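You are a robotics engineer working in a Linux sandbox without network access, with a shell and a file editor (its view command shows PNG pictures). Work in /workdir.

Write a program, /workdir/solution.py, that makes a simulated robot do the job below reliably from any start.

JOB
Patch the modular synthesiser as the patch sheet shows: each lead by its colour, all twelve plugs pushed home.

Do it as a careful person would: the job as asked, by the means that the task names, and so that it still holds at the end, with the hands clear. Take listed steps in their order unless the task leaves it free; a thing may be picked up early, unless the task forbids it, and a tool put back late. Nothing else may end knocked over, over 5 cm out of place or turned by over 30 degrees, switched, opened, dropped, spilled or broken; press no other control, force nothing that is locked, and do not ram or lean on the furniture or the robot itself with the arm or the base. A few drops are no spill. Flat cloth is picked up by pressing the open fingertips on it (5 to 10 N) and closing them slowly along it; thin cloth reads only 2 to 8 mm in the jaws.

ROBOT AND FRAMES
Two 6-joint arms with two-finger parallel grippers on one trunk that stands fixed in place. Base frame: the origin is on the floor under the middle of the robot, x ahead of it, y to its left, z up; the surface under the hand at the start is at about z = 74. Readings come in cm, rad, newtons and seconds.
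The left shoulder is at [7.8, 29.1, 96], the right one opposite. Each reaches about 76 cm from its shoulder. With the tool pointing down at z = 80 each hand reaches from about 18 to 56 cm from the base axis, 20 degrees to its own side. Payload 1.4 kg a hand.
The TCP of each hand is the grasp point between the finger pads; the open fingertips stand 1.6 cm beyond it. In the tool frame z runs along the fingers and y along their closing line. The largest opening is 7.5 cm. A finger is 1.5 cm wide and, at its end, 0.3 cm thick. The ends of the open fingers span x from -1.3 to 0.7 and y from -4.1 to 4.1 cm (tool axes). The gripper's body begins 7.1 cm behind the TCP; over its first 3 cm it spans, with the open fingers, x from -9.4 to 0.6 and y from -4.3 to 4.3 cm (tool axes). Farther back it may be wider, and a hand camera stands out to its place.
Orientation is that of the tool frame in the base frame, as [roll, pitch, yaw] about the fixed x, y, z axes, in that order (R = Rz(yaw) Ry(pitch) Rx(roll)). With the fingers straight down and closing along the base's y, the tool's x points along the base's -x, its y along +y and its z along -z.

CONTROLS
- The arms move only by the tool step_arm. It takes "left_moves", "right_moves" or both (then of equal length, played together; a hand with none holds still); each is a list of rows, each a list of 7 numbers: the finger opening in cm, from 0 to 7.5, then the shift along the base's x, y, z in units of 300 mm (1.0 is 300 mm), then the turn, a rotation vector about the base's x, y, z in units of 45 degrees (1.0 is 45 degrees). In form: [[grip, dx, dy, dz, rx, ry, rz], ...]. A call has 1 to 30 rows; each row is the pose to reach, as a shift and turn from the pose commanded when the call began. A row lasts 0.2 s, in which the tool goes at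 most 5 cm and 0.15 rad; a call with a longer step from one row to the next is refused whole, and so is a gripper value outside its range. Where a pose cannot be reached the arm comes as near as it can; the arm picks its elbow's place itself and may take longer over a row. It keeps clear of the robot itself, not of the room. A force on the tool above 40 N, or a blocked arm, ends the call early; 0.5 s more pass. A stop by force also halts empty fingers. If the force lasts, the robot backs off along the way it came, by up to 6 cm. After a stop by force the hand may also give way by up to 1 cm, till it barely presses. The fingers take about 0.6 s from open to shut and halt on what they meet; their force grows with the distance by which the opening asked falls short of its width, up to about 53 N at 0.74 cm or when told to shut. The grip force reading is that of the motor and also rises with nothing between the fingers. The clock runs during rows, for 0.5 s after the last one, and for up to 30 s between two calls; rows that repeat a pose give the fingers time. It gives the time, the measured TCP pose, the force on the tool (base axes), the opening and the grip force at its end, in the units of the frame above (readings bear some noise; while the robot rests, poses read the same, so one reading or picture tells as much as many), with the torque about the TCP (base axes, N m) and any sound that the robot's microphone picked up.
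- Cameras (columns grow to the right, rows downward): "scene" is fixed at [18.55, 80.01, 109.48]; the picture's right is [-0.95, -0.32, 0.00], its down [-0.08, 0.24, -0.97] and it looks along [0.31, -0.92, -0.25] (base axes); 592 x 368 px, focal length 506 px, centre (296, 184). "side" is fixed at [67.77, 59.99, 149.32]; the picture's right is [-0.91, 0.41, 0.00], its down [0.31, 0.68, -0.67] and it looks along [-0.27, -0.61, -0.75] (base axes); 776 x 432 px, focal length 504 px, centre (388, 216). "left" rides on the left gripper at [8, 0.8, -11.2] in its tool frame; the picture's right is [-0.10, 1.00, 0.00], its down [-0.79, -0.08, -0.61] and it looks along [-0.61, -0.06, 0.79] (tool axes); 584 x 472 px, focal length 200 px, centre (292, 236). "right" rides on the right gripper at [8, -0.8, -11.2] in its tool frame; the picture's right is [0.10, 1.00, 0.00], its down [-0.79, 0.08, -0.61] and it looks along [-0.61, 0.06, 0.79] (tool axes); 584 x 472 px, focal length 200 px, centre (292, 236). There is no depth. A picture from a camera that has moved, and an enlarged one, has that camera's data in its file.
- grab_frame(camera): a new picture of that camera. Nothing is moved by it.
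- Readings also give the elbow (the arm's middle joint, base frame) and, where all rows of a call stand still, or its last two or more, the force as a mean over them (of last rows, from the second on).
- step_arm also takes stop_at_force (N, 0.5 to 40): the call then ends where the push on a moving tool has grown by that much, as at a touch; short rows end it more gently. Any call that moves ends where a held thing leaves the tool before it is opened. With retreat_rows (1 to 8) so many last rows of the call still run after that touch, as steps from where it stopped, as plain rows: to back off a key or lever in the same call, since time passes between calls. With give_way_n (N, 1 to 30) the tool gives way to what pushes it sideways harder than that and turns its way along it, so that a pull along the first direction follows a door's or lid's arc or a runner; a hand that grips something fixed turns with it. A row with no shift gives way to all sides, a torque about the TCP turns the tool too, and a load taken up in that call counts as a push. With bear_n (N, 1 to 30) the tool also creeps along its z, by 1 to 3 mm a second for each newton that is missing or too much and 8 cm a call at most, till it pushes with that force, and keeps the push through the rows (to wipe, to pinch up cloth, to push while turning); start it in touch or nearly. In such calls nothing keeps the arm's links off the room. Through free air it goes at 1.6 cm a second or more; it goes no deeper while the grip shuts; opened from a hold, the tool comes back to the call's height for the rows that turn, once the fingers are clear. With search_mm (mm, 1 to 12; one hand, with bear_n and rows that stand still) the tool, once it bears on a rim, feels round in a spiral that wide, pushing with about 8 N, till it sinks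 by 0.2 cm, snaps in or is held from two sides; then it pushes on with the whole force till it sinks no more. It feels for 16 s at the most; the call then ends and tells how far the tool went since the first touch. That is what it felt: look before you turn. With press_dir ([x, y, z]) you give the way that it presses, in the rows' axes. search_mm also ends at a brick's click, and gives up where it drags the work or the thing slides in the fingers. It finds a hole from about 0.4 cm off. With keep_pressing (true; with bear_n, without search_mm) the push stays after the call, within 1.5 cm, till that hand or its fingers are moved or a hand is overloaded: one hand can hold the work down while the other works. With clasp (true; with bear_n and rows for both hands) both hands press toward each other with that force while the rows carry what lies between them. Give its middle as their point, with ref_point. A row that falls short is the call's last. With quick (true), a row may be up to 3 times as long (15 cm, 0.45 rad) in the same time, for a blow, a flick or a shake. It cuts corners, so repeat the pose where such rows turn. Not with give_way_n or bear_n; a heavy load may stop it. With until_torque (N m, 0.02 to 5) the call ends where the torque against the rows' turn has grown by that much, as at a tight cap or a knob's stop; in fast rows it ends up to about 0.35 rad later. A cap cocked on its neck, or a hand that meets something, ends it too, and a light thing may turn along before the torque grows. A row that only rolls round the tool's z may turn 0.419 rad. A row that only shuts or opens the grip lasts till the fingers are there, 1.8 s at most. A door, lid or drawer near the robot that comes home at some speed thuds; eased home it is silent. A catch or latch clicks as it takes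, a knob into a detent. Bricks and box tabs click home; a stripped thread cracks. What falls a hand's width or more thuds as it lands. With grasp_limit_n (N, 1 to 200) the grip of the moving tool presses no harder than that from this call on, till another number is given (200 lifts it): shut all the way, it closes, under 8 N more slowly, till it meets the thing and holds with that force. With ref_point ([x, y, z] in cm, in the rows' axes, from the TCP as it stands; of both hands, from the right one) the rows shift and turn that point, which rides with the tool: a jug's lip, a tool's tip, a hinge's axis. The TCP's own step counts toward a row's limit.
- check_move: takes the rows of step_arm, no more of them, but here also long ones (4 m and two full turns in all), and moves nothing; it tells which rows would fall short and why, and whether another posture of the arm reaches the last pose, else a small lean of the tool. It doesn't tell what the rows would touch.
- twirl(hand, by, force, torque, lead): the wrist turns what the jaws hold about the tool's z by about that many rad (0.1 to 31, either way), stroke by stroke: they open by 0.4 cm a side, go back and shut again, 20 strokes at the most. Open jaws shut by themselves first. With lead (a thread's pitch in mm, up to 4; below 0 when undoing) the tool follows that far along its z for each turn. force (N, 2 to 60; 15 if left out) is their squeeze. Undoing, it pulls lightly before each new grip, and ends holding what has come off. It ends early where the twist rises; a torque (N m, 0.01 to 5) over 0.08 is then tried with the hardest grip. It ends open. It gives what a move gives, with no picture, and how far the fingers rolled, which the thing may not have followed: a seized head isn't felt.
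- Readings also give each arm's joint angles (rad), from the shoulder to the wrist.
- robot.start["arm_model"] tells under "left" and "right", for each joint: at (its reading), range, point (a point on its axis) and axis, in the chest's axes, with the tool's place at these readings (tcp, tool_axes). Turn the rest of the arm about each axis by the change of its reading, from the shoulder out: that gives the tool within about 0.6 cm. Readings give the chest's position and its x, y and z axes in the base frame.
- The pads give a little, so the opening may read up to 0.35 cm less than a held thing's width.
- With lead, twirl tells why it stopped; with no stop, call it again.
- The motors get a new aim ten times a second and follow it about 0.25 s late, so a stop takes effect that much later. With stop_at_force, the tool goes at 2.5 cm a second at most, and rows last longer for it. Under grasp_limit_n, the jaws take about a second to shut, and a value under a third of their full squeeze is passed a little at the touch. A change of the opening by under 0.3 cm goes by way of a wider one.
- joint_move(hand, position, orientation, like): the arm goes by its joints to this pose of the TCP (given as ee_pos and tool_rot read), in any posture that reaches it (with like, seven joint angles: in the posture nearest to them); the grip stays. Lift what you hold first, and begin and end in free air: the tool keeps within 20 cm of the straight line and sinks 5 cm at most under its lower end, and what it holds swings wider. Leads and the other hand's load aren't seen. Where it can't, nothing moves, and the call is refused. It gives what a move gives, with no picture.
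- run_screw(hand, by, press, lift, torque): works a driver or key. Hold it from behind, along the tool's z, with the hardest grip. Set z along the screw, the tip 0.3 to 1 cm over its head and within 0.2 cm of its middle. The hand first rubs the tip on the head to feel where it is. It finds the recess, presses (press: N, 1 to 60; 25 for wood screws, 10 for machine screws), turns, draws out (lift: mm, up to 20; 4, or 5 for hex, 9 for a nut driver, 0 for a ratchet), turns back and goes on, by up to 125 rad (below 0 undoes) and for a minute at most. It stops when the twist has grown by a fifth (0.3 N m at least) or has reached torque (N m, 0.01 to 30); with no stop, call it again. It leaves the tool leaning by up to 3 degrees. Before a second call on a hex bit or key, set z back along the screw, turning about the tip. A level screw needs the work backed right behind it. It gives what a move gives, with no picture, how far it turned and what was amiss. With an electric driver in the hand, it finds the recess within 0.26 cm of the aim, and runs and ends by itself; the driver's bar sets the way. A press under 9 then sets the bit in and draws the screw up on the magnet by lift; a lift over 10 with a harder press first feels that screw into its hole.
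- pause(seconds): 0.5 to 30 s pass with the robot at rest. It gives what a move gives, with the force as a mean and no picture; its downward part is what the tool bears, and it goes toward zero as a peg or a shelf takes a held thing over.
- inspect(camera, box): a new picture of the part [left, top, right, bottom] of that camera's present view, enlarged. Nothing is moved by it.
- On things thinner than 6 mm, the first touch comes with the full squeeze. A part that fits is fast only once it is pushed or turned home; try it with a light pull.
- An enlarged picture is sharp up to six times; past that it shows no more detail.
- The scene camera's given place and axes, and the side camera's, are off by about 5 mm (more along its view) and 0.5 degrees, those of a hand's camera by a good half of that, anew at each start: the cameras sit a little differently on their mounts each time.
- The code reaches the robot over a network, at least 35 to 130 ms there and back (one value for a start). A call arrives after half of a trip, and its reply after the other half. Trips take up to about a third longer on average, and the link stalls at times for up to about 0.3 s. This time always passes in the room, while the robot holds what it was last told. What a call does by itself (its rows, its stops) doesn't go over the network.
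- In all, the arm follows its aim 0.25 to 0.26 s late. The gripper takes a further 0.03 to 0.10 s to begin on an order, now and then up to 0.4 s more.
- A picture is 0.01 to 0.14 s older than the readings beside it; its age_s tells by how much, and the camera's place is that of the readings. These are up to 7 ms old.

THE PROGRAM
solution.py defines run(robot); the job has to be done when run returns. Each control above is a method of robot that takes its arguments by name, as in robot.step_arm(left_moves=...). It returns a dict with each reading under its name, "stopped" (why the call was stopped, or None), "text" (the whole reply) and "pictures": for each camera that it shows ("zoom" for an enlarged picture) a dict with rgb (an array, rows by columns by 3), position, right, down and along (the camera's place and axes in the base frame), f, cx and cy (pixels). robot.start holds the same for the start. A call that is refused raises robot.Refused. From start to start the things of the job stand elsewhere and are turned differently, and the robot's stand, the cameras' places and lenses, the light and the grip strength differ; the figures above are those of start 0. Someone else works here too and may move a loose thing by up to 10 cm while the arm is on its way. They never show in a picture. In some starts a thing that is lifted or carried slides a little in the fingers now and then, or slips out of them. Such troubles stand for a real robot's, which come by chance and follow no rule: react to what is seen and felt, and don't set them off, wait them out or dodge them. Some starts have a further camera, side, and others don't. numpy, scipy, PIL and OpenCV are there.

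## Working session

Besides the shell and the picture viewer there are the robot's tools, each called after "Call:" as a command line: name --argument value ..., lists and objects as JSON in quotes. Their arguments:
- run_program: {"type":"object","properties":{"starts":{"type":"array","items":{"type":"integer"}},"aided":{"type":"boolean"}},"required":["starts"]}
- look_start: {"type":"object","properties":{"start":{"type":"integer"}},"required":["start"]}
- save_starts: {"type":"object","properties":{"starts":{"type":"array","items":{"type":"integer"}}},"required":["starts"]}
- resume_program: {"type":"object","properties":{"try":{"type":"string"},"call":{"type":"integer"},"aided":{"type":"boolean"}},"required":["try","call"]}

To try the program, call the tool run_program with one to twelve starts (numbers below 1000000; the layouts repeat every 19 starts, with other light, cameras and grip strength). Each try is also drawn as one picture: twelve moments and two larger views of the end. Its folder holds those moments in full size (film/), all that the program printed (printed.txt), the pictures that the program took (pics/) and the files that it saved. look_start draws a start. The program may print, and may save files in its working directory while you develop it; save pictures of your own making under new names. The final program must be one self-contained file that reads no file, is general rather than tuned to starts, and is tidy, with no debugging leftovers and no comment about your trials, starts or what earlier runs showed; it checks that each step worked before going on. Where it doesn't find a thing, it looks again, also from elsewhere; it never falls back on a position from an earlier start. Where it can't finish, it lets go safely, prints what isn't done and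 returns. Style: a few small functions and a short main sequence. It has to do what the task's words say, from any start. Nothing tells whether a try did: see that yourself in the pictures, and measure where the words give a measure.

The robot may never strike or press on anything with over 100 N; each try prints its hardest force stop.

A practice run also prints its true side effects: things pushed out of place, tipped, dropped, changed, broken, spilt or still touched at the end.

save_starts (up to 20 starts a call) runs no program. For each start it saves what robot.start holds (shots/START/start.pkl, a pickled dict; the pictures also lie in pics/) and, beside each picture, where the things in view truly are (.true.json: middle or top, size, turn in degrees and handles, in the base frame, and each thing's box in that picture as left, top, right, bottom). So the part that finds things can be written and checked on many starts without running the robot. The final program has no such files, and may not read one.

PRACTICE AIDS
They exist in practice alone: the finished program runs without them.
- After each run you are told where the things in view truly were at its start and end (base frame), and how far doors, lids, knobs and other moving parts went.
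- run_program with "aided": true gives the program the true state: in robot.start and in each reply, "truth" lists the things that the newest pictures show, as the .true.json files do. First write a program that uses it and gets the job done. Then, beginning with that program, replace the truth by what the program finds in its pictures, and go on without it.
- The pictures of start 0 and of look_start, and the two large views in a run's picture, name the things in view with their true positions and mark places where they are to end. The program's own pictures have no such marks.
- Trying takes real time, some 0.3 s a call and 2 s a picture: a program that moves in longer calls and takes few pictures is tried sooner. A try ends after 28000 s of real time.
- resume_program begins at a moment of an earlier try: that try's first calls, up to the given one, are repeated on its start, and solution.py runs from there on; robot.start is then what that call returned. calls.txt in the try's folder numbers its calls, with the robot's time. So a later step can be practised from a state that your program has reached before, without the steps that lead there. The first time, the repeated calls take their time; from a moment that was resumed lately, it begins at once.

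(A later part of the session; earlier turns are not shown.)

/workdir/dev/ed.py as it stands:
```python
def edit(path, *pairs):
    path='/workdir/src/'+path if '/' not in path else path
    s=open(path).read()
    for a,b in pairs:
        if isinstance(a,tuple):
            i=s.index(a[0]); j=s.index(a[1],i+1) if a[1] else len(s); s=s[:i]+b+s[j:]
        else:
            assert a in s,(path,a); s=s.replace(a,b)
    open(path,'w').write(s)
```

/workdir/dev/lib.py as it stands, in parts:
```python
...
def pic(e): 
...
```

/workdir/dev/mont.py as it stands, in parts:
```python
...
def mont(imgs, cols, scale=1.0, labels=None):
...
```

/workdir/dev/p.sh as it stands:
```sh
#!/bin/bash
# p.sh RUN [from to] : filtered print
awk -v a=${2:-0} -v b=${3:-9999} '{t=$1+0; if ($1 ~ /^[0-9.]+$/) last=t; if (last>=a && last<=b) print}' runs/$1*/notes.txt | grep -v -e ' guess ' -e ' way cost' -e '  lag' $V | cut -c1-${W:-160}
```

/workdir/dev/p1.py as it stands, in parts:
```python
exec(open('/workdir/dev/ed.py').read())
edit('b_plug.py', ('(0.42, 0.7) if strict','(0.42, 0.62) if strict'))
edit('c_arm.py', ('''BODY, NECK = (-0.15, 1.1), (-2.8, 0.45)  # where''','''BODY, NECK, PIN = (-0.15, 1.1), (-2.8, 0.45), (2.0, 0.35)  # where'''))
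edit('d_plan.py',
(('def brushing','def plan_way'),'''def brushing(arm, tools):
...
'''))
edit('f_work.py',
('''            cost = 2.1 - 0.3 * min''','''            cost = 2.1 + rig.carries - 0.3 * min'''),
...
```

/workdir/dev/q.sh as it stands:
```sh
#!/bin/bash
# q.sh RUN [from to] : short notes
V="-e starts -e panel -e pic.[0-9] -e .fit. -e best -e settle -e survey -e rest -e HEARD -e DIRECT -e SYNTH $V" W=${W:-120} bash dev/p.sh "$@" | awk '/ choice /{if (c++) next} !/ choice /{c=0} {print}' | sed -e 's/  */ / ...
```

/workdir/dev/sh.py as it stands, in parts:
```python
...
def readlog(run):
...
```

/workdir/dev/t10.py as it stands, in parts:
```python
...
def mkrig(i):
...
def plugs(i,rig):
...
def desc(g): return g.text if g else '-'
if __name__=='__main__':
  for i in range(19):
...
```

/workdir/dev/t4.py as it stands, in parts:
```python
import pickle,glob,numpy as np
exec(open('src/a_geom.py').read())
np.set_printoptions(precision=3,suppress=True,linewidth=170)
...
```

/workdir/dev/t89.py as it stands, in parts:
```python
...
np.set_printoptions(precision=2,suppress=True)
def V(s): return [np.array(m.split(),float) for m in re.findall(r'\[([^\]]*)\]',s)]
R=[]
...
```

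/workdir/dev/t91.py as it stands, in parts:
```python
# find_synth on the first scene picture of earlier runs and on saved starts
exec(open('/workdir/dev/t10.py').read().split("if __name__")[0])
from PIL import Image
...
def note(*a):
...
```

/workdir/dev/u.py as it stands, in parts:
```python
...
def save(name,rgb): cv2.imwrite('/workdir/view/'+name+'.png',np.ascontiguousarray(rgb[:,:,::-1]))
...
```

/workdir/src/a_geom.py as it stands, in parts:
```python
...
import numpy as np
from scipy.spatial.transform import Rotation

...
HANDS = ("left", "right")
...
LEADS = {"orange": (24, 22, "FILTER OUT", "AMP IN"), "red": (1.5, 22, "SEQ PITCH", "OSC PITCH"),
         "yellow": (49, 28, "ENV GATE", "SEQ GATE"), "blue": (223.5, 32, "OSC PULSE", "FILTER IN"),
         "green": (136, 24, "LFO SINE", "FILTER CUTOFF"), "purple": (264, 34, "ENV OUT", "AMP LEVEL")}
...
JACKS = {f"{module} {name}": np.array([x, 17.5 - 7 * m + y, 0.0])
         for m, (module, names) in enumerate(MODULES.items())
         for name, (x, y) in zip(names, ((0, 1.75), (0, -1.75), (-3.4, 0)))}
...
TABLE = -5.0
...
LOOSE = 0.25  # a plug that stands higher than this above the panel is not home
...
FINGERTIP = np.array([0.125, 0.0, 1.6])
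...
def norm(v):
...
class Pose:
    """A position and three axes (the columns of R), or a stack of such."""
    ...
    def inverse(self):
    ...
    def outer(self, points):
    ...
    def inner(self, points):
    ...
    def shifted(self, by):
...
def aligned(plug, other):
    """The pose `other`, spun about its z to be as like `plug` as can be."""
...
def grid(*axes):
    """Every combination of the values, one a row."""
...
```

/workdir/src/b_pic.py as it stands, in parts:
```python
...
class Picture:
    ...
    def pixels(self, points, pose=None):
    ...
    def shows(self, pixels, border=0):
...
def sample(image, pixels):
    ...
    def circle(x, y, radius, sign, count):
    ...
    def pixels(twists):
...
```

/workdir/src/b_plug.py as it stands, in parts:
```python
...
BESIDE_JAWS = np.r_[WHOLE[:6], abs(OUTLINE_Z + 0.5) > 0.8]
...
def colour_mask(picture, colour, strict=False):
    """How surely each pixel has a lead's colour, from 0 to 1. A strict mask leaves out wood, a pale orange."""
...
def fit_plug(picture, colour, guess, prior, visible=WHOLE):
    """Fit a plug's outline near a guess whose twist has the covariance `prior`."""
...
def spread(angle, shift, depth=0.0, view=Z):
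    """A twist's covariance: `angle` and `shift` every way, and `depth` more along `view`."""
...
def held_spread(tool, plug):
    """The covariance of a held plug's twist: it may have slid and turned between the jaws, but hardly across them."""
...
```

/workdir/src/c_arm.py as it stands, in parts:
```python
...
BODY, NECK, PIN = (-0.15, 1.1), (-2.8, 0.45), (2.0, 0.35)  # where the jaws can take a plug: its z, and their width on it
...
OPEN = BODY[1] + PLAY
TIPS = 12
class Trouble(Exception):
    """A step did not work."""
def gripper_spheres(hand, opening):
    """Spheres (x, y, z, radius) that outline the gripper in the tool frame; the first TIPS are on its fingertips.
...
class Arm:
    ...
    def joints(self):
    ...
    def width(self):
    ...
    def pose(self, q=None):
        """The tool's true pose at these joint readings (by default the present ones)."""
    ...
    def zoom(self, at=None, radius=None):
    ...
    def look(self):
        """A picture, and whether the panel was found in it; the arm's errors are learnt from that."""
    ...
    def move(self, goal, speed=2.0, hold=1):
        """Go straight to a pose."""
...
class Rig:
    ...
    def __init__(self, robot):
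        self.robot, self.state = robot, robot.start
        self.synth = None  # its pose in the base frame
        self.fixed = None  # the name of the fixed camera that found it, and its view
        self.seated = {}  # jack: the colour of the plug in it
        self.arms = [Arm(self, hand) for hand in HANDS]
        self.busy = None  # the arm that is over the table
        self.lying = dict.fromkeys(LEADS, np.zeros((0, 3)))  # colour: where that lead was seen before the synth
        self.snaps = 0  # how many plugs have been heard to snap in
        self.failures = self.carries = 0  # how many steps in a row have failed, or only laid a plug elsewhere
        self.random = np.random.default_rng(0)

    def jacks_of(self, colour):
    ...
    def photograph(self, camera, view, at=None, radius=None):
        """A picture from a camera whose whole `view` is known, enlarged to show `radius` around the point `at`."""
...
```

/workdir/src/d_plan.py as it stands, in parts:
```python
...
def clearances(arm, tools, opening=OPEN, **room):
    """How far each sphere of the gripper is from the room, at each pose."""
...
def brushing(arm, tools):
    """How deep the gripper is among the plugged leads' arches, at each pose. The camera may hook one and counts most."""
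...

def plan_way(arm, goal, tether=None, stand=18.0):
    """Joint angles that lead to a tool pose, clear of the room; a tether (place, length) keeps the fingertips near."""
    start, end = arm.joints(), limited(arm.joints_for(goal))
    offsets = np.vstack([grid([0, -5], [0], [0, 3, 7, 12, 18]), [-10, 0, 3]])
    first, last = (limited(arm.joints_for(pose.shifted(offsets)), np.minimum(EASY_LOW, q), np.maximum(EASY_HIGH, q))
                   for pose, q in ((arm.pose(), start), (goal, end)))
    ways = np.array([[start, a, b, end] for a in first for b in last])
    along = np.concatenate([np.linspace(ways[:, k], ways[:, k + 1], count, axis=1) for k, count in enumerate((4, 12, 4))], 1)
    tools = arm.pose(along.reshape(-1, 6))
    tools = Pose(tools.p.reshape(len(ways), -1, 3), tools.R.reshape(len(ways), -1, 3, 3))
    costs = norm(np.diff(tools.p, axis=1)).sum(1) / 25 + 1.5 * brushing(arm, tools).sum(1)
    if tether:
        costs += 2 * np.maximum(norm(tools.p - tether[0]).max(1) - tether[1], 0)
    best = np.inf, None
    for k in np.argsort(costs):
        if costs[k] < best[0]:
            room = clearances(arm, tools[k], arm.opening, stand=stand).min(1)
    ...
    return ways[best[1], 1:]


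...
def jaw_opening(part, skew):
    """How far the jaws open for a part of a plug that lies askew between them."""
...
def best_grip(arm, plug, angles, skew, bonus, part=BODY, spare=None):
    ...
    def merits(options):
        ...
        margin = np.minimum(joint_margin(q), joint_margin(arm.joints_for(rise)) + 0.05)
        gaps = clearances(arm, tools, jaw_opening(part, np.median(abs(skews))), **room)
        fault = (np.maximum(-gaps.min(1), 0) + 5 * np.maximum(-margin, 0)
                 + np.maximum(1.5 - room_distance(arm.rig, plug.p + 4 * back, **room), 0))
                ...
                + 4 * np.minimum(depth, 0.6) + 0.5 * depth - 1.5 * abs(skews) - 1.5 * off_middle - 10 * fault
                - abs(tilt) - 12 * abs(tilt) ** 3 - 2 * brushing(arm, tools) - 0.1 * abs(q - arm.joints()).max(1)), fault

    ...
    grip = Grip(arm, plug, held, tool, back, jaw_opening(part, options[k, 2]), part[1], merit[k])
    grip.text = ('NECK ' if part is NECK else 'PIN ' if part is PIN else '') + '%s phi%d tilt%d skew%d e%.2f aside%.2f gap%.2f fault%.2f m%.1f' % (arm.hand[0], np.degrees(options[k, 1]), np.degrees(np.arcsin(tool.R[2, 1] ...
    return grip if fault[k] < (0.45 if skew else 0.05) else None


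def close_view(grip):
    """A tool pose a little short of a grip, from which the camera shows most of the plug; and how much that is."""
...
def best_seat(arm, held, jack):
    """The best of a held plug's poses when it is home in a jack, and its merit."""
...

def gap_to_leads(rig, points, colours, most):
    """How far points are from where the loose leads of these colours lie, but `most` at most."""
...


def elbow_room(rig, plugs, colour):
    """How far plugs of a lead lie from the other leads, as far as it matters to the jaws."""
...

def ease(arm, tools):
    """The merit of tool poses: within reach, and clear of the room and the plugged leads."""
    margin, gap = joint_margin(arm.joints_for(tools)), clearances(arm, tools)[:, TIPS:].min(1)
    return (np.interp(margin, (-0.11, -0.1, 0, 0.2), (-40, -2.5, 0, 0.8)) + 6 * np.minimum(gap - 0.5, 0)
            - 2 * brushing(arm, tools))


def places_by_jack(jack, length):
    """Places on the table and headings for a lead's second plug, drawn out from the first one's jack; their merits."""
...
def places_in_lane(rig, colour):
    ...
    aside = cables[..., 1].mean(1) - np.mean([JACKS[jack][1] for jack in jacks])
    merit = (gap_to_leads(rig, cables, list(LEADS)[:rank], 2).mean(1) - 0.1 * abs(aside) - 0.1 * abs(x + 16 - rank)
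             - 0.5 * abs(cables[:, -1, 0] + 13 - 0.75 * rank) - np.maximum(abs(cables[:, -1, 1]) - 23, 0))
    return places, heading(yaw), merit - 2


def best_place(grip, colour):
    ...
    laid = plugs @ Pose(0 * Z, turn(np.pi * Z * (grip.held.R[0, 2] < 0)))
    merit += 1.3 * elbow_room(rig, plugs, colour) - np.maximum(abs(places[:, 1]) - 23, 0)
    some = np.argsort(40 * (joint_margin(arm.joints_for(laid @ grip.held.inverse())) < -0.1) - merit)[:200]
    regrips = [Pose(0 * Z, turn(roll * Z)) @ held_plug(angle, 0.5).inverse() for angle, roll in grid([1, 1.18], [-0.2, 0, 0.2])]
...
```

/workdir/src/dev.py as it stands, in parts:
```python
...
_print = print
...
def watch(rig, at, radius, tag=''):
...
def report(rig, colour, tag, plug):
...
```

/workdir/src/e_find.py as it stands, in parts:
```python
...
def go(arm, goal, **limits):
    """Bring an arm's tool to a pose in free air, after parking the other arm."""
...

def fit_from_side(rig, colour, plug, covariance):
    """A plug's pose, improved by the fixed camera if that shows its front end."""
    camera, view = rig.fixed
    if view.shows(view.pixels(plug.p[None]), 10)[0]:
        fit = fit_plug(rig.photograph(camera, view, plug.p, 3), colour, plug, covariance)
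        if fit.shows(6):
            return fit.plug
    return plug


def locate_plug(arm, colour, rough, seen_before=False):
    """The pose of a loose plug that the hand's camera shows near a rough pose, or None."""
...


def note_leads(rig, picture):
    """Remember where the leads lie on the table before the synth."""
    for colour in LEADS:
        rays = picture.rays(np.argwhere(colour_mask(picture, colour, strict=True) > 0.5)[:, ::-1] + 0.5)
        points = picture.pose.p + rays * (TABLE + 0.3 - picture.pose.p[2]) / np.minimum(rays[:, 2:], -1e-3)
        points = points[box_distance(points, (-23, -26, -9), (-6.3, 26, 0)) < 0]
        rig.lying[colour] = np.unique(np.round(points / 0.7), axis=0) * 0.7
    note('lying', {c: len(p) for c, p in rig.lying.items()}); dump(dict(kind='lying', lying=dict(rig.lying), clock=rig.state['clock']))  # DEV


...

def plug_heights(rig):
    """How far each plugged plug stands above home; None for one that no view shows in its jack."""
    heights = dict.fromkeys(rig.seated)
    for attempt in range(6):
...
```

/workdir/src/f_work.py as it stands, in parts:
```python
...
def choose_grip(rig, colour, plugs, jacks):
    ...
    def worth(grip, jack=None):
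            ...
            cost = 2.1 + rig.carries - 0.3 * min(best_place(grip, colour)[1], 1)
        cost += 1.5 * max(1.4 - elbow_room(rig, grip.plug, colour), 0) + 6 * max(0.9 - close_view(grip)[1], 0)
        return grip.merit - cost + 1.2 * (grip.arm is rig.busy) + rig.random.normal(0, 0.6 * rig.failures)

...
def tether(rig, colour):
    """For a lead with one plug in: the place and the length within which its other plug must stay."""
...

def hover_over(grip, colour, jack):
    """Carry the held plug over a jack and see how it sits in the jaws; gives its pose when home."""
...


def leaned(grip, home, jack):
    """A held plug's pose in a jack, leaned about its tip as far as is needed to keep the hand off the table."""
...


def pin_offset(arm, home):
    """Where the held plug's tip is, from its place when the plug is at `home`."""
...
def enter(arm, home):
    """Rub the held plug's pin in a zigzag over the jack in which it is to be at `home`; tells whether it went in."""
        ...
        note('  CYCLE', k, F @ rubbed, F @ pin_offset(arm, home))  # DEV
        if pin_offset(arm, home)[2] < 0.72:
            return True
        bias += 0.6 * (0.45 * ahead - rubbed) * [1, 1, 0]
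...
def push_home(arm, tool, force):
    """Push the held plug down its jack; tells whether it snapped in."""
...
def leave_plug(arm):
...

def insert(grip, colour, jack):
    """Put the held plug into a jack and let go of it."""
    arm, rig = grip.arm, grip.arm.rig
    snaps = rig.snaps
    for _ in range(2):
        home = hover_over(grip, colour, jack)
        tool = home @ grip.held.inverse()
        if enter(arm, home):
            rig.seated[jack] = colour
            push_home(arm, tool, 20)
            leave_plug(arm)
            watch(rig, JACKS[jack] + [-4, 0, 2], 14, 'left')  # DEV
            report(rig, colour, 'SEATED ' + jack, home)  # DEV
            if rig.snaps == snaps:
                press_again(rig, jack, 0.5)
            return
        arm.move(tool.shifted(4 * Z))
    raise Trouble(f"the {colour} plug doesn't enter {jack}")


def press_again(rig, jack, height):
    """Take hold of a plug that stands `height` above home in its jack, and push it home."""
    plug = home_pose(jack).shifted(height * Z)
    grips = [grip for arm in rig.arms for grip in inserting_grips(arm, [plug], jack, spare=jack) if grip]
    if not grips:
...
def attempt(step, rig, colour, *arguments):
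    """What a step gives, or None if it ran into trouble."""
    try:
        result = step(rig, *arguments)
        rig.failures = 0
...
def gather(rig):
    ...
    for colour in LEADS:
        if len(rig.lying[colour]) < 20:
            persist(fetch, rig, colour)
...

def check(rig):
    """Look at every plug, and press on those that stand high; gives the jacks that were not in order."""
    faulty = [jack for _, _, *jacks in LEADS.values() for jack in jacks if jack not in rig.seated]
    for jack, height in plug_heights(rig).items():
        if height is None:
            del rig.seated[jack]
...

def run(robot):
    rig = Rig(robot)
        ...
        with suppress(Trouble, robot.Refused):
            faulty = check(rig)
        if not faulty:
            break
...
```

```bash
cd /workdir; cat > /tmp/e.py <<'EOF'
exec(open('/workdir/dev/ed.py').read())
edit('a_geom.py', ('from scipy.spatial.transform import Rotation','from scipy.spatial import cKDTree\nfrom scipy.spatial.transform import Rotation'))
edit('c_arm.py',
 ('''        self.lying = dict.fromkeys(LEADS, np.zeros((0, 3)))  # colour: where that lead was seen before the synth
''','''        self.colour = None  # the lead that is being worked on
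        self.lying = dict.fromkeys(LEADS, np.zeros((0, 3)))  # colour: points on top of that lead, before the synth
'''))
edit('d_plan.py',
 ('def plan_way(', '''def gap_to_leads(rig, points, colours):
    """How far points are, across the table, from the loose leads of these colours; and how high the nearest is there."""
    lying = np.vstack([[99, 0, TABLE]] + [rig.lying[colour] for colour in colours if not rig.jacks_of(colour)])
    gaps, nearest = cKDTree(lying[:, :2]).query(points[..., :2])
    return gaps, lying[nearest, 2]


def treading(arm, tools, opening=OPEN):
    """How deep the open fingers would tread into the other loose leads, at each pose."""
    points = tools.outer(gripper_spheres(arm.hand, opening)[4:TIPS + 8, :3])
    gaps, tops = gap_to_leads(arm.rig, points, [colour for colour in LEADS if colour != arm.rig.colour])
    return (np.clip(tops - points[..., 2], 0, 1.2) * np.interp(gaps, (0.2, 0.9), (1, 0))).max(-1)


def plan_way('''),
 (('def gap_to_leads(rig, points, colours, most)','def ease('),''),
 ('''        gaps = clearances(arm, tools, jaw_opening(part, np.median(abs(skews))), **room)
''','''        opening = jaw_opening(part, np.median(abs(skews)))
        gaps = clearances(arm, tools, opening, **room)
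'''),
 ('''                - abs(tilt) - 12 * abs(tilt) ** 3 - 2 * brushing(arm, tools) - 0.1 * abs(q - arm.joints()).max(1)), fault''',
  '''                - abs(tilt) - 12 * abs(tilt) ** 3 - 2 * brushing(arm, tools) - 2.5 * treading(arm, tools, opening)
                - 0.1 * abs(q - arm.joints()).max(1)), fault'''),
 ("fault[k], merit[k])  # DEV","fault[k], merit[k]) + ' tr%.2f' % treading(arm, tool[None], grip.opening)[0]  # DEV"),
 ('''    """The merit of tool poses: within reach, and clear of the room and the plugged leads."""''','''    """The merit of tool poses: within reach, and clear of the room and the leads."""'''),
 ('''            - 2 * brushing(arm, tools))


def places_by_jack''','''            - 2 * brushing(arm, tools) - treading(arm, tools))


def places_by_jack'''),
 ('''    merit = (gap_to_leads(rig, cables, list(LEADS)[:rank], 2).mean(1) - 0.1 * abs(aside) - 0.1 * abs(x + 16 - rank)
''','''    apart = np.minimum(gap_to_leads(rig, cables, list(LEADS)[:rank])[0], 2).mean(1)
    merit = (apart - 0.1 * abs(aside) - 0.1 * abs(x + 16 - rank)
'''),
 ('''    merit += 1.3 * elbow_room(rig, plugs, colour) - np.maximum(abs(places[:, 1]) - 23, 0)
''','''    apart = gap_to_leads(rig, plugs.outer(np.outer([-1, 0.7], Z)), [other for other in LEADS if other != colour])[0]
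    merit += 1.3 * np.minimum(apart.min(1), 2.2) - np.maximum(abs(places[:, 1]) - 23, 0)
'''))
edit('e_find.py',
 (('def note_leads','    note(\'lying\''),'''def note_leads(rig, picture):
    """Remember where the leads lie on the table before the synth. Their thick parts are plugs, which stand higher."""
    xs, ys = np.arange(-23, -6.3, 0.15), np.arange(-26, 26, 0.15)
    points = grid(xs, ys, [TABLE + 0.4]).reshape(len(xs), len(ys), 3)
    for colour in LEADS:
        seen = sample(colour_mask(picture, colour, strict=True), picture.pixels(points)) > 0.5
        thick = cv2.morphologyEx(np.uint8(seen), cv2.MORPH_OPEN, cv2.getStructuringElement(cv2.MORPH_ELLIPSE, (6, 6)))
        rig.lying[colour] = (points + 0.8 * thick[..., None] * Z)[seen]
'''),
 ('def plug_heights(rig):\n    """How far each plugged plug stands above home; None for one that no view shows in its jack."""\n    heights = dict.fromkeys(rig.seated)',
  'def plug_heights(rig, jacks):\n    """How far the plug in each of these jacks stands above home; None for one that no view shows there."""\n    heights = dict.fromkeys(jacks)'),
 (('def fit_from_side','def locate_plug'),'''def fit_from_side(rig, colour, plug, covariance):
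    """A plug's pose as the fixed camera sees it, or None if that doesn't show its front end."""
    camera, view = rig.fixed
    if not view.shows(view.pixels(plug.p[None]), 10)[0]:
        return None
    fit = fit_plug(rig.photograph(camera, view, plug.p, 3), colour, plug, covariance)
    return fit.plug if fit.shows(6) else None


'''))
edit('f_work.py',
 ('''        cost += 1.5 * max(1.4 - elbow_room(rig, grip.plug, colour), 0) + 6 * max(0.9 - close_view(grip)[1], 0)
''','''        cost += 6 * max(0.9 - close_view(grip)[1], 0)
'''),
 (('def hover_over','def leaned'),'''def see_hold(grip, colour, home):
    """See how the held plug sits in the jaws: with the hand's camera, then just over its home with the fixed one."""
    arm = grip.arm
    plug = arm.pose() @ grip.held
    covariance = held_spread(arm.pose(), plug)
    fit = fit_plug(arm.zoom(plug.p, 2.8), colour, plug, covariance, BESIDE_JAWS)
    if fit.shows(6):
        grip.held, covariance = arm.pose().inverse() @ fit.plug, 2 * fit.covariance + spread(0.01, 0.05)
    report(arm.rig, colour, 'in hand' if fit.shows(6) else 'NOT SEEN in hand', fit.plug)  # DEV
    arm.move(aligned(arm.pose() @ grip.held, home).shifted(2.5 * Z) @ grip.held.inverse())
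    plug = fit_from_side(arm.rig, colour, arm.pose() @ grip.held, covariance)
    if plug:
        grip.held = arm.pose().inverse() @ plug
    report(arm.rig, colour, 'from side', arm.pose() @ grip.held)  # DEV
    note('held phi %.0f' % np.degrees(np.arctan2(grip.held.R[0, 2], grip.held.R[2, 2])), grip.held.inner(FINGERTIP[None])[0])  # DEV
    as_taken = fit.shows(6) and norm(grip.held.inner(FINGERTIP[None]) - [-0.25, 0, BODY[0]])[0] < 0.75
    if not (plug or as_taken) or abs(arm.width() - grip.width) > 0.3:
        raise Trouble(f"the {colour} plug isn't seen to sit well in the jaws")


def hover_over(grip, colour, jack):
    """Carry the held plug over a jack; gives its pose when home."""
    arm, home = grip.arm, best_seat(grip.arm, grip.held, jack)[0]
    for height in (4, 8, 6):
        tool = home @ grip.held.inverse()
        go(arm, tool.shifted(max(4.5, height - arm.camera(tool).p[2]) * Z), tether=tether(arm.rig, colour))
        if arm.look()[1]:
            see_hold(grip, colour, home)
            return leaned(grip, aligned(arm.pose() @ grip.held, home), jack)
    raise Trouble(f"{jack} isn't in view")


'''),
 ('''        if pin_offset(arm, home)[2] < 0.72:
''','''        if arm.width() < 0.7:
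            raise Trouble("the plug has left the jaws")
        if pin_offset(arm, home)[2] < 0.72:
'''),
 ('''            if rig.snaps == snaps:
                press_again(rig, jack, 0.5)
            return
''','''            if rig.snaps == snaps and check(rig, [jack]) and jack not in rig.seated:
                raise Trouble(f"the {colour} plug isn't in {jack}")
            return
'''),
 (('def check(rig)','def run('),'''def check(rig, jacks):
    """Look at the plugs in these jacks, and press on those that stand high; gives the jacks that were not in order."""
    heights = plug_heights(rig, jacks)
    faulty = [jack for jack, height in heights.items() if height is None or height > LOOSE]
    for jack in faulty:
        if heights[jack] is None:
            del rig.seated[jack]
        else:
            attempt(press_again, rig, rig.seated[jack], jack, heights[jack])
    return faulty


'''),
 ('''            faulty = check(rig)
''','''            faulty = [jack for _, _, *jacks in LEADS.values() for jack in jacks if jack not in rig.seated]
            faulty += check(rig, list(rig.seated))
'''),
 ('''    """What a step gives, or None if it ran into trouble."""
''','''    """What a step gives, or None if it ran into trouble."""
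    rig.colour = colour
'''),
 ('len(rig.lying[colour]) < 20','len(rig.lying[colour]) < 150'),
)
EOF
python3 /tmp/e.py; grep -n "lying" runs/021_start109/notes.txt | head -3; grep -h -B3 -A14 AGAIN runs/021_start{107,111,133}/notes.txt | grep -e AGAIN -e pushed -e HEARD -e width | cut -c1-150 | head -40; grep -h "heights" runs/02[01]*/notes.txt | cut -c1-260 | head -12
```

```text
19:  14.9 lying {'orange': 0, 'red': 73, 'yellow': 95, 'blue': 104, 'green': 0, 'purple': 97}
108:  71.7 lying {'orange': 68, 'red': 85, 'yellow': 84, 'blue': 99, 'green': 2, 'purple': 98}
132:  75.3 lying {'orange': 77, 'red': 90, 'yellow': 87, 'blue': 98, 'green': 1, 'purple': 94}
 262.5 AGAIN AMP IN l phi65 tilt0 skew0 e0.75 aside0.00 gap1.27 fault0.00 m5.5
 321.9 AGAIN SEQ PITCH l phi49 tilt0 skew0 e0.75 aside-0.00 gap2.64 fault0.00 m6.5
 328.4 width 1.08 [0.04 0.01 0.03]
 226.3 AGAIN FILTER OUT l phi50 tilt0 skew0 e0.75 aside0.00 gap2.60 fault0.00 m6.5
 498.8 AGAIN SEQ GATE l phi50 tilt0 skew0 e0.75 aside-0.00 gap2.62 fault0.00 m6.5
 795.4 AGAIN LFO SINE r phi62 tilt0 skew0 e0.75 aside-0.01 gap2.17 fault0.00 m5.7
 712.3 heights {'AMP IN': 0.0, 'FILTER OUT': None, 'SEQ PITCH': -0.01, 'OSC PITCH': 0.01, 'SEQ GATE': 0.08, 'ENV GATE': 0.09, 'FILTER IN': 0.01, 'OSC PULSE': -0.02, 'LFO SINE': 0.0, 'FILTER CUTOFF': 0.03, 'AMP LEVEL': -0.01, 'ENV OUT': 0.02}
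 716.5 heights {'AMP IN': 0.0, 'FILTER OUT': 0.15, 'SEQ PITCH': -0.01, 'OSC PITCH': 0.01, 'SEQ GATE': 0.08, 'ENV GATE': 0.09, 'FILTER IN': 0.01, 'OSC PULSE': -0.02, 'LFO SINE': 0.0, 'FILTER CUTOFF': 0.03, 'AMP LEVEL': -0.01, 'ENV OUT': 0.02}
 721.6 heights {'AMP IN': -0.01, 'FILTER OUT': None, 'OSC PITCH': 0.03, 'SEQ PITCH': 0.01, 'SEQ GATE': 0.12, 'ENV GATE': 0.1, 'FILTER IN': 0.01, 'OSC PULSE': 0.04, 'FILTER CUTOFF': 0.04, 'LFO SINE': 0.03, 'ENV OUT': 0.05, 'AMP LEVEL': -0.01}
 726.4 heights {'AMP IN': -0.01, 'FILTER OUT': None, 'OSC PITCH': 0.03, 'SEQ PITCH': 0.01, 'SEQ GATE': 0.12, 'ENV GATE': 0.1, 'FILTER IN': 0.01, 'OSC PULSE': 0.04, 'FILTER CUTOFF': 0.04, 'LFO SINE': 0.03, 'ENV OUT': 0.05, 'AMP LEVEL': -0.01}
 728.5 heights {'AMP IN': -0.01, 'FILTER OUT': -0.01, 'OSC PITCH': 0.03, 'SEQ PITCH': 0.01, 'SEQ GATE': 0.12, 'ENV GATE': 0.1, 'FILTER IN': 0.01, 'OSC PULSE': 0.04, 'FILTER CUTOFF': 0.04, 'LFO SINE': 0.03, 'ENV OUT': 0.05, 'AMP LEVEL': -0.01}
 580.6 heights {'FILTER OUT': None, 'AMP IN': -0.0, 'SEQ PITCH': 0.08, 'OSC PITCH': 0.11, 'SEQ GATE': 0.12, 'ENV GATE': None, 'OSC PULSE': 0.09, 'FILTER IN': 0.04, 'LFO SINE': 0.15, 'FILTER CUTOFF': 0.02, 'ENV OUT': 0.11, 'AMP LEVEL': 0.03}
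 584.9 heights {'FILTER OUT': -0.03, 'AMP IN': -0.0, 'SEQ PITCH': 0.08, 'OSC PITCH': 0.11, 'SEQ GATE': 0.12, 'ENV GATE': 0.02, 'OSC PULSE': 0.09, 'FILTER IN': 0.04, 'LFO SINE': 0.15, 'FILTER CUTOFF': 0.02, 'ENV OUT': 0.11, 'AMP LEVEL': 0.03}
 687.6 heights {'AMP IN': -0.02, 'FILTER OUT': None, 'OSC PITCH': 0.02, 'SEQ PITCH': 0.01, 'SEQ GATE': None, 'ENV GATE': None, 'OSC PULSE': 0.01, 'FILTER IN': 0.03, 'LFO SINE': 0.04, 'FILTER CUTOFF': 0.03, 'AMP LEVEL': -0.02, 'ENV OUT': 0.09}
 691.4 heights {'AMP IN': -0.02, 'FILTER OUT': 0.06, 'OSC PITCH': 0.02, 'SEQ PITCH': 0.01, 'SEQ GATE': 0.04, 'ENV GATE': 0.02, 'OSC PULSE': 0.01, 'FILTER IN': 0.03, 'LFO SINE': 0.04, 'FILTER CUTOFF': 0.03, 'AMP LEVEL': -0.02, 'ENV OUT': 0.09}
 735.0 heights {'AMP IN': -0.03, 'FILTER OUT': None, 'SEQ PITCH': -0.03, 'OSC PITCH': -0.02, 'SEQ GATE': 0.04, 'ENV GATE': None, 'FILTER IN': -0.04, 'OSC PULSE': -0.03, 'LFO SINE': 0.03, 'FILTER CUTOFF': 0.02, 'AMP LEVEL': -0.02, 'ENV OUT': 0.01}
 738.9 heights {'AMP IN': -0.03, 'FILTER OUT': 0.01, 'SEQ PITCH': -0.03, 'OSC PITCH': -0.02, 'SEQ GATE': 0.04, 'ENV GATE': 0.04, 'FILTER IN': -0.04, 'OSC PULSE': -0.03, 'LFO SINE': 0.03, 'FILTER CUTOFF': 0.02, 'AMP LEVEL': -0.02, 'ENV OUT': 0.01}
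 742.2 heights {'AMP IN': 0.02, 'FILTER OUT': None, 'OSC PITCH': 0.05, 'SEQ PITCH': 0.02, 'SEQ GATE': 0.02, 'ENV GATE': 0.12, 'FILTER IN': 0.07, 'OSC PULSE': 0.02, 'LFO SINE': 0.09, 'FILTER CUTOFF': 0.02, 'ENV OUT': 0.05, 'AMP LEVEL': 0.04}
```

```bash
cd /workdir; cat > /tmp/e.py <<'EOF'
exec(open('/workdir/dev/ed.py').read())
edit('f_work.py',
 (('def insert(','def press_again'),'''def insert(grip, colour, jack):
    """Put the held plug into a jack and let go of it. If it isn't heard to snap in, press again, and then look."""
    arm, rig = grip.arm, grip.arm.rig
    snaps = rig.snaps
    for _ in range(2):
        home = hover_over(grip, colour, jack)
        tool = home @ grip.held.inverse()
        if enter(arm, home):
            rig.seated[jack] = colour
            push_home(arm, tool, 20)
            leave_plug(arm)
            watch(rig, JACKS[jack] + [-4, 0, 2], 14, 'left')  # DEV
            report(rig, colour, 'SEATED ' + jack, home)  # DEV
            if rig.snaps == snaps:
                attempt(press_again, rig, colour, jack, 0.5)
            if rig.snaps == snaps:
                check(rig, [jack])
            break
        arm.move(tool.shifted(4 * Z))
    if jack not in rig.seated:
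        raise Trouble(f"the {colour} plug didn't enter {jack}")


'''))
EOF
python3 /tmp/e.py; cat dev/t86.py; grep -n "width 0.0\|width 0 " runs/021_start{107,111,113,115}/notes.txt | cut -c1-120
```

```text
exec(open('/workdir/dev/lib.py').read())
import os
def recs(f):
    with open(f,'rb') as h:
        while 1:
            try: yield pickle.load(h)
            except EOFError: return
ims=[];names=[]
COL=dict(orange=(255,140,0),red=(220,0,0),yellow=(230,220,0),blue=(0,60,255),green=(0,200,0),purple=(170,60,220))
for d in sorted(sum((glob.glob(f'runs/{r}*') for r in sys.argv[1:]),[])):
    t=[float(l[:6]) for l in open(d+'/notes.txt') if '===== plug_in' in l]
    L=[r for r in recs(d+'/log.pkl') if r['kind']=='lying' and (not t or r['clock']<=t[0]+.1)][-1]['lying']
    g=L['green']; out=[]
    for c in ('orange','red','yellow','blue'):
        if len(g) and len(L[c]): D=norm(g[:,None,:2]-L[c][:,:2]).min(1); out.append('%s %.1f/%d'%(c[0],D.min(),(D<.8).sum()))
    _print(d[-3:],*out)
    im=np.full((200,540,3),40,np.uint8)
    for c,P in L.items():
        for p in P: cv2.circle(im,(int(270-10*p[1]),int(-10*(p[0]+5))),3,COL[c],-1)
    ims.append(im); names.append(d[-3:])
save('a',mont(ims,3,1,names))
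runs/021_start107/notes.txt:337: 163.6 width 0.01 [-0.44  0.37 -1.07]
runs/021_start107/notes.txt:462: 221.2 width 0.01 [ 0.15  0.28 -1.28]
runs/021_start111/notes.txt:1236: 626.5 width 0.0 [-0.41 -0.37 -0.87]
runs/021_start111/notes.txt:1460: 748.3 width 0.03 [-0.6  -0.43 -1.06]
runs/021_start111/notes.txt:1625: 838.7 width 0.0 [-0.34  0.33 -1.05]
runs/021_start113/notes.txt:1206: 630.2 width 0.04 [0.06 0.1  0.1 ]
runs/021_start113/notes.txt:1477: 740.1 width 0.0 [-0.38 -0.23 -1.16]
runs/021_start113/notes.txt:1532: 759.9 width 0.0 [-0.51  0.07 -1.21]
runs/021_start115/notes.txt:316: 160.2 width 0.0 [-1.1  -0.03 -1.7 ]
```

```bash
cd /workdir; cat > dev/t92.py <<'EOF'
# treading at each take of a run (actual tool pose), and maps for failed ones
exec(open('/workdir/dev/t10.py').read().split("if __name__")[0])
import os,re
def note(*a): pass
def dump(d): pass
ims=[];names=[];R=[]
COL=dict(orange=(255,140,0),red=(220,0,0),yellow=(230,220,0),blue=(0,60,255),green=(0,200,0),purple=(170,60,220))
def V(s): return [np.array(m.split(),float) for m in re.findall(r'\[([^\]]*)\]',s)]
for d in sys.argv[1:]:
    n=int(d.split('start')[1]); L=readlog(d); N=open(f'runs/{d}/notes.txt').read().split('\n'); rig=mkrig(n%19); pics=[]
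    for i,l in enumerate(N):
        b=l[7:]
        if b.startswith('pic '): pics.append(int(b.split()[1]))
        if b.startswith('====='): rig.colour=b.split()[2]
        if b.startswith('lying'): sv=pics[-1]
        if b.startswith('  choice') and not N[i-1][7:].startswith('  choice'): ch=b
        if b.startswith('AGAIN'): ch='AGAIN'
        if b.startswith('width') and ch!='AGAIN':
            e=L[int(N[i+1].split()[2])]; arm=rig.arms[HANDS.index(e['hand'])]; rig.seated=e['seated']
            note_leads(rig,pic(L[sv])); miss=V(b)[0]; T=Pose(*e['tool']).shifted(miss); w=float(b.split()[1])
            if T.p[0]>0: continue
            tr=treading(arm,T[None])[0]; R.append((tr,w,miss[2]))
            if w<.8 or tr>.5 or miss[2]<-.45:
                _print(n,l[:6],rig.colour,'w',w,miss,'tread %.2f'%tr,ch[9:60],{c[0]:len(p) for c,p in rig.lying.items()})
                im=np.full((300,300,3),40,np.uint8); c0=T.outer(FINGERTIP[None])[0]
                def uv(p): return (int(150-25*(p[1]-c0[1])),int(150-25*(p[0]-c0[0])))
                for c,P in rig.lying.items():
                    for p in P: cv2.circle(im,uv(p),2,tuple(int(v*(1 if p[2]>TABLE+.8 else .55)) for v in COL[c]),-1)
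                for p in T.outer(gripper_spheres(arm.hand,OPEN)[4:TIPS+8,:3]): cv2.circle(im,uv(p),3,(255,255,255),-1 if p[2]<TABLE+1.2 else 1)
                ims.append(im); names.append('%d %s %s w%.1f'%(n,l[:6],rig.colour,w))
save('a',mont(ims,5,1,names)); R=np.array(R); _print(len(R),np.histogram(R[:,0],[0,.1,.3,.5,.8,2])[0])
EOF
python3 dev/t92.py 021_start{107,111,113,115,109,114} | cut -c1-200
```

```text
107  163.6 orange w 0.01 [-0.44  0.37 -1.07] tread 1.16 6.4 r phi59 tilt0 skew0 e0.60 aside0.00 gap0.83 fau {'o': 344, 'r': 430, 'y': 807, 'b': 938, 'g': 459, 'p': 825}
107  182.3 orange w 1.06 [ 0.04 -0.04 -0.44] tread 1.00 7.9 r phi58 tilt0 skew0 e0.75 aside0.00 gap0.80 fau {'o': 433, 'r': 677, 'y': 909, 'b': 1035, 'g': 528, 'p': 804}
107  221.2 orange w 0.01 [ 0.15  0.28 -1.28] tread 0.00 6.2 r phi51 tilt0 skew0 e0.75 aside0.01 gap0.71 fau {'o': 189, 'r': 687, 'y': 929, 'b': 1017, 'g': 611, 'p': 800}
111  203.1 orange w 1.06 [-0.02  0.04 -0.24] tread 0.61 -0.5 l phi113 tilt0 skew0 e0.75 aside-0.00 gap1.86  {'o': 159, 'r': 454, 'y': 556, 'b': 759, 'g': 734, 'p': 513}
111  626.5 green w 0.0 [-0.41 -0.37 -0.87] tread 0.00 3.2 r phi68 tilt-23 skew0 e0.26 aside0.29 gap0.71 f {'o': 0, 'r': 0, 'y': 0, 'b': 0, 'g': 561, 'p': 800}
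111  748.3 green w 0.03 [-0.6  -0.43 -1.06] tread 0.00 4.1 r phi67 tilt-18 skew0 e0.35 aside0.23 gap0.90 f {'o': 0, 'r': 0, 'y': 0, 'b': 0, 'g': 429, 'p': 754}
111  838.7 green w 0.0 [-0.34  0.33 -1.05] tread 0.19 2.6 r phi140 tilt0 skew-7 e0.59 aside0.01 gap0.92 f {'o': 0, 'r': 0, 'y': 0, 'b': 0, 'g': 189, 'p': 665}
113  583.5 blue w 1.06 [ 0.41  0.05 -0.63] tread 0.11 3.3 r phi68 tilt21 skew0 e0.75 aside-0.26 gap1.26 f {'o': 0, 'r': 0, 'y': 0, 'b': 348, 'g': 346, 'p': 672}
113  740.1 green w 0.0 [-0.38 -0.23 -1.16] tread 1.17 5.4 r phi59 tilt0 skew0 e0.60 aside-0.03 gap0.80 fa {'o': 0, 'r': 0, 'y': 0, 'b': 36, 'g': 566, 'p': 861}
113  759.9 green w 0.0 [-0.51  0.07 -1.21] tread 1.19 7.3 r phi59 tilt0 skew0 e0.60 aside0.05 gap0.82 fau {'o': 0, 'r': 0, 'y': 0, 'b': 48, 'g': 297, 'p': 493}
113  799.0 green w 1.06 [ 0.06 -0.1  -0.14] tread 1.20 7.1 r phi59 tilt0 skew0 e0.60 aside0.01 gap0.81 fau {'o': 0, 'r': 0, 'y': 0, 'b': 0, 'g': 602, 'p': 925}
115  160.2 orange w 0.0 [-1.1  -0.03 -1.7 ] tread 1.13 4.9 r phi59 tilt0 skew0 e0.59 aside-0.02 gap0.83 fa {'o': 440, 'r': 461, 'y': 912, 'b': 703, 'g': 534, 'p': 733}
115  176.2 orange w 0.84 [ 0.08 -0.01 -1.22] tread 0.17 5.6 r phi60 tilt0 skew0 e0.60 aside-0.01 gap0.84 fa {'o': 283, 'r': 327, 'y': 806, 'b': 674, 'g': 373, 'p': 589}
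115  214.1 orange w 1.07 [-0.2  -0.17 -0.63] tread 0.22 3.4 r phi59 tilt0 skew0 e0.60 aside0.01 gap0.82 fau {'o': 707, 'r': 636, 'y': 964, 'b': 919, 'g': 597, 'p': 782}
115  597.7 green w 1.03 [-0.49 -0.28 -0.09] tread 1.20 5.7 r phi66 tilt-5 skew0 e0.52 aside0.08 gap0.69 fa {'o': 205, 'r': 0, 'y': 0, 'b': 6, 'g': 578, 'p': 775}
114  423.2 red w 1.03 [-0.25  0.17 -0.53] tread 0.00 7.5 l phi64 tilt0 skew0 e0.75 aside0.00 gap0.70 fau {'o': 0, 'r': 236, 'y': 471, 'b': 736, 'g': 712, 'p': 972}
114  667.7 green w 1.03 [-0.11 -0.24 -0.67] tread 1.14 5.1 r phi65 tilt0 skew0 e0.59 aside0.03 gap1.02 fau {'o': 0, 'r': 0, 'y': 0, 'b': 3, 'g': 619, 'p': 930}
102 [81  8  4  1  8]
```

View /workdir/view/a.png

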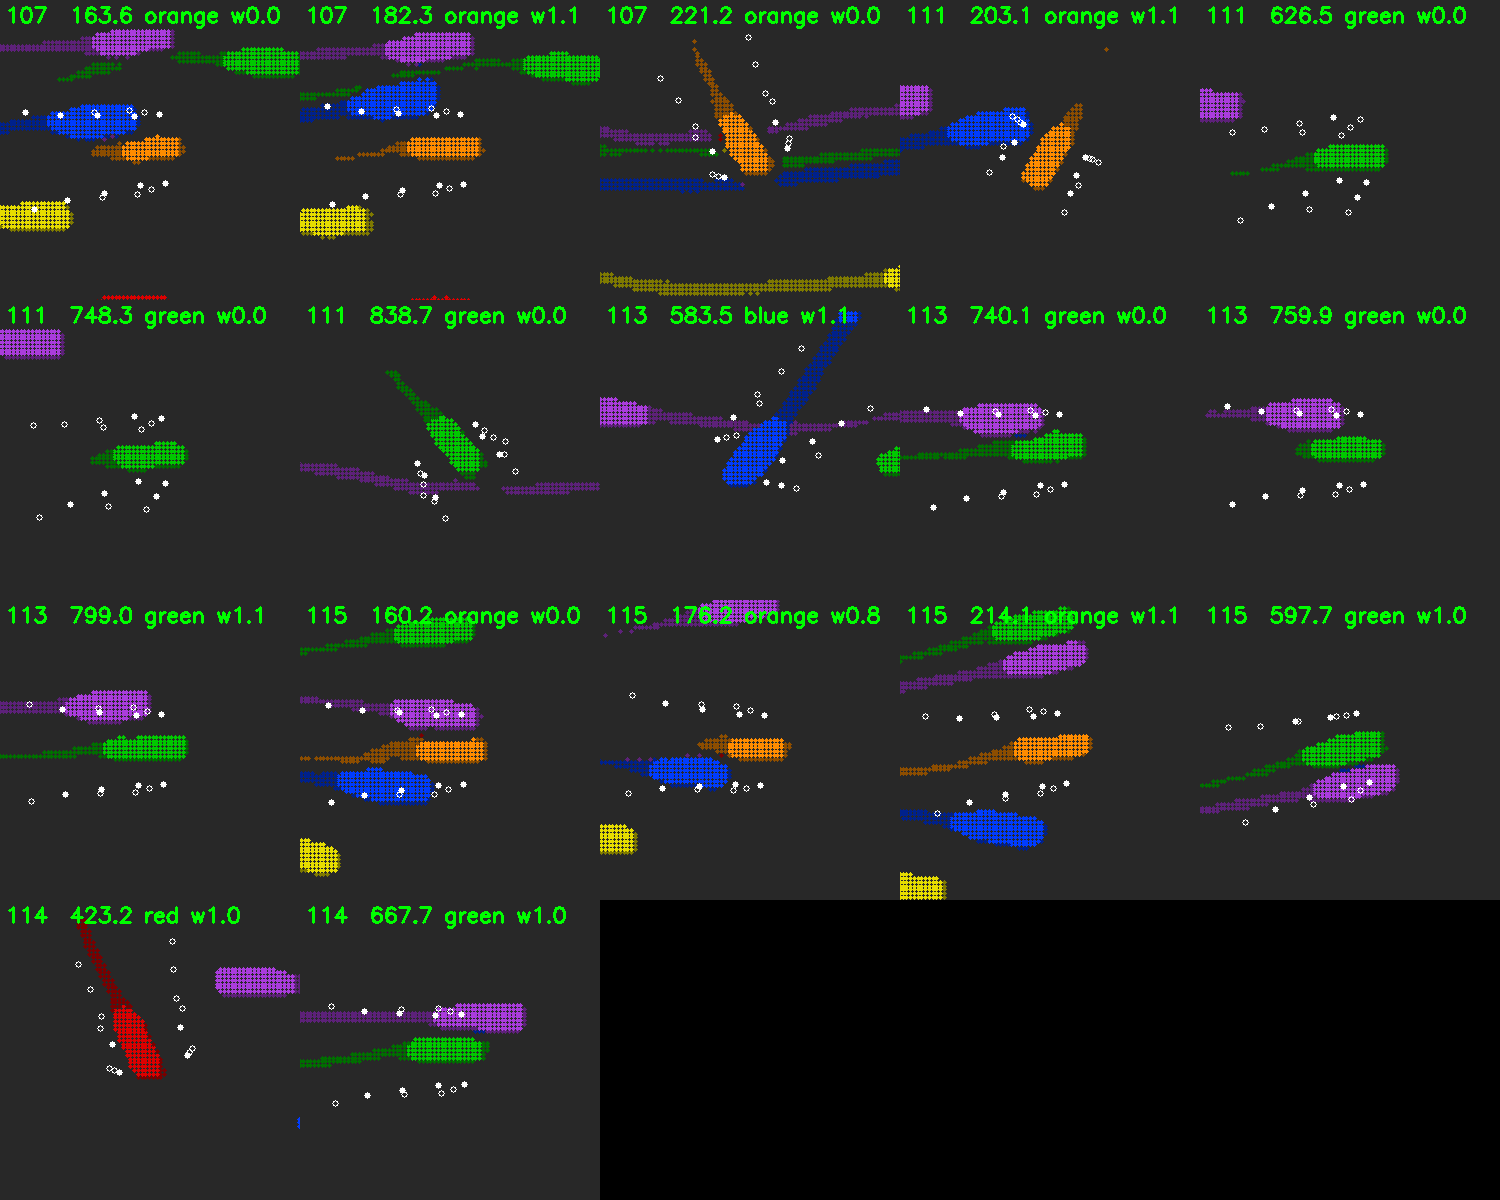

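```bash
cd /workdir; for a in "107 221.2" "111 626.5" "111 748.3" "111 838.7"; do set -- $a; grep -A1 " $2 width" runs/021_start$1/notes.txt | tail -1; done; V="-e short -e way -e guess -e place" bash dev/q.sh 021_start111 610 630 | cut -c1-200;  grep -B8 " 626.5 width" runs/021_start111/notes.txt | cut -c1-160; cat dev/multi.py
```

```text
 221.2 pic 54 side took real 296
 626.5 pic 146 side took real 892
 748.3 pic 173 side took real 1044
 838.7 pic 190 side took real 1169
 619.0 closeview 1.0
 621.5 close green [-13.52 -17.96 -4.4] [0.07 -1. -0.] | err [-0.21 -1.02 0.] tilt 90/90
 626.5 width 0.0 [-0.41 -0.37 -0.87]
 629.2 PRINT green: the jaws didn't close on the plug alone
 629.2 ===== plug_in green 0
 621.5    starts 24(-0.21,-4.9) 15(0.17,-4.9) 23(0.01,-4.7) 25(-0.17,-4.9) 20(-0.44,-4.9) 23(0.02,-4.8) 26(-0.00,-4.5)
 621.5   best green 3.9 23.1 [-13.52 -17.96  -4.55] [ 0.07 -1.   -0.  ]
 621.5 close green [-13.52 -17.96  -4.4 ] [ 0.07 -1.   -0.  ] | err [-0.21 -1.02  0.  ] tilt 90/90
 623.4    short [-2.26 -3.    7.02 -5.15  3.67 -7.44] slack [ 4.51 11.68  7.28  7.11  7.95  6.41]
 623.4 settle 0 [ 0.   -0.09 -0.03] [0.03 0.07 0.31]
 625.5   lag [-1.9  3.7  2.   5.5  4.5  1.7] [-2.5, -0.5, 6.3]
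 625.5 settle P [-0.67 -0.33 -1.39] [ 0.23  1.2  -0.85]
 626.5   lag [-1.7  3.8  0.3  6.2  3.8  1.8] [-0.3, -1.1, 4.4]
 626.5 width 0.0 [-0.41 -0.37 -0.87]
#!/usr/bin/env python3
# multi.py RUNPREFIX start:idx ... montage over runs
import sys; sys.path.insert(0,'/workdir/dev')
exec(open('/workdir/dev/lib.py').read())
C={}; ims=[]; names=[]
for a in sys.argv[2:]:
    s,ii=a.split(':')
    L=C.setdefault(s,None) or readlog(f'{sys.argv[1]}_start{s}'); C[s]=L
    for i in map(int,ii.split(',')):
        p=pic(L[i]); o=(255*(p.rgb/255.)**.7).astype(np.uint8).copy()
        for f in L[i]['fits'][-1:]: draw_plug(p,Pose(*f['plug']),f['ok'],o,1.2)
        o=cv2.resize(o,None,fx=584/o.shape[1],fy=584/o.shape[1],interpolation=cv2.INTER_AREA)
        ims.append(o); names.append(f"{s}:{i} {L[i]['tag']} {L[i]['clock']:.0f}s")
n=len(ims); cols=min(n,2 if n==4 else 3 if n<=6 else 4 if n<=12 else 5 if n<=20 else 6)
save('a',mont(ims,cols,min(1,1700/584/cols),names))
```

```bash
cd /workdir; python3 dev/multi.py 021 107:53,54 111:145,146,172,173
```

```text
(no output)
```

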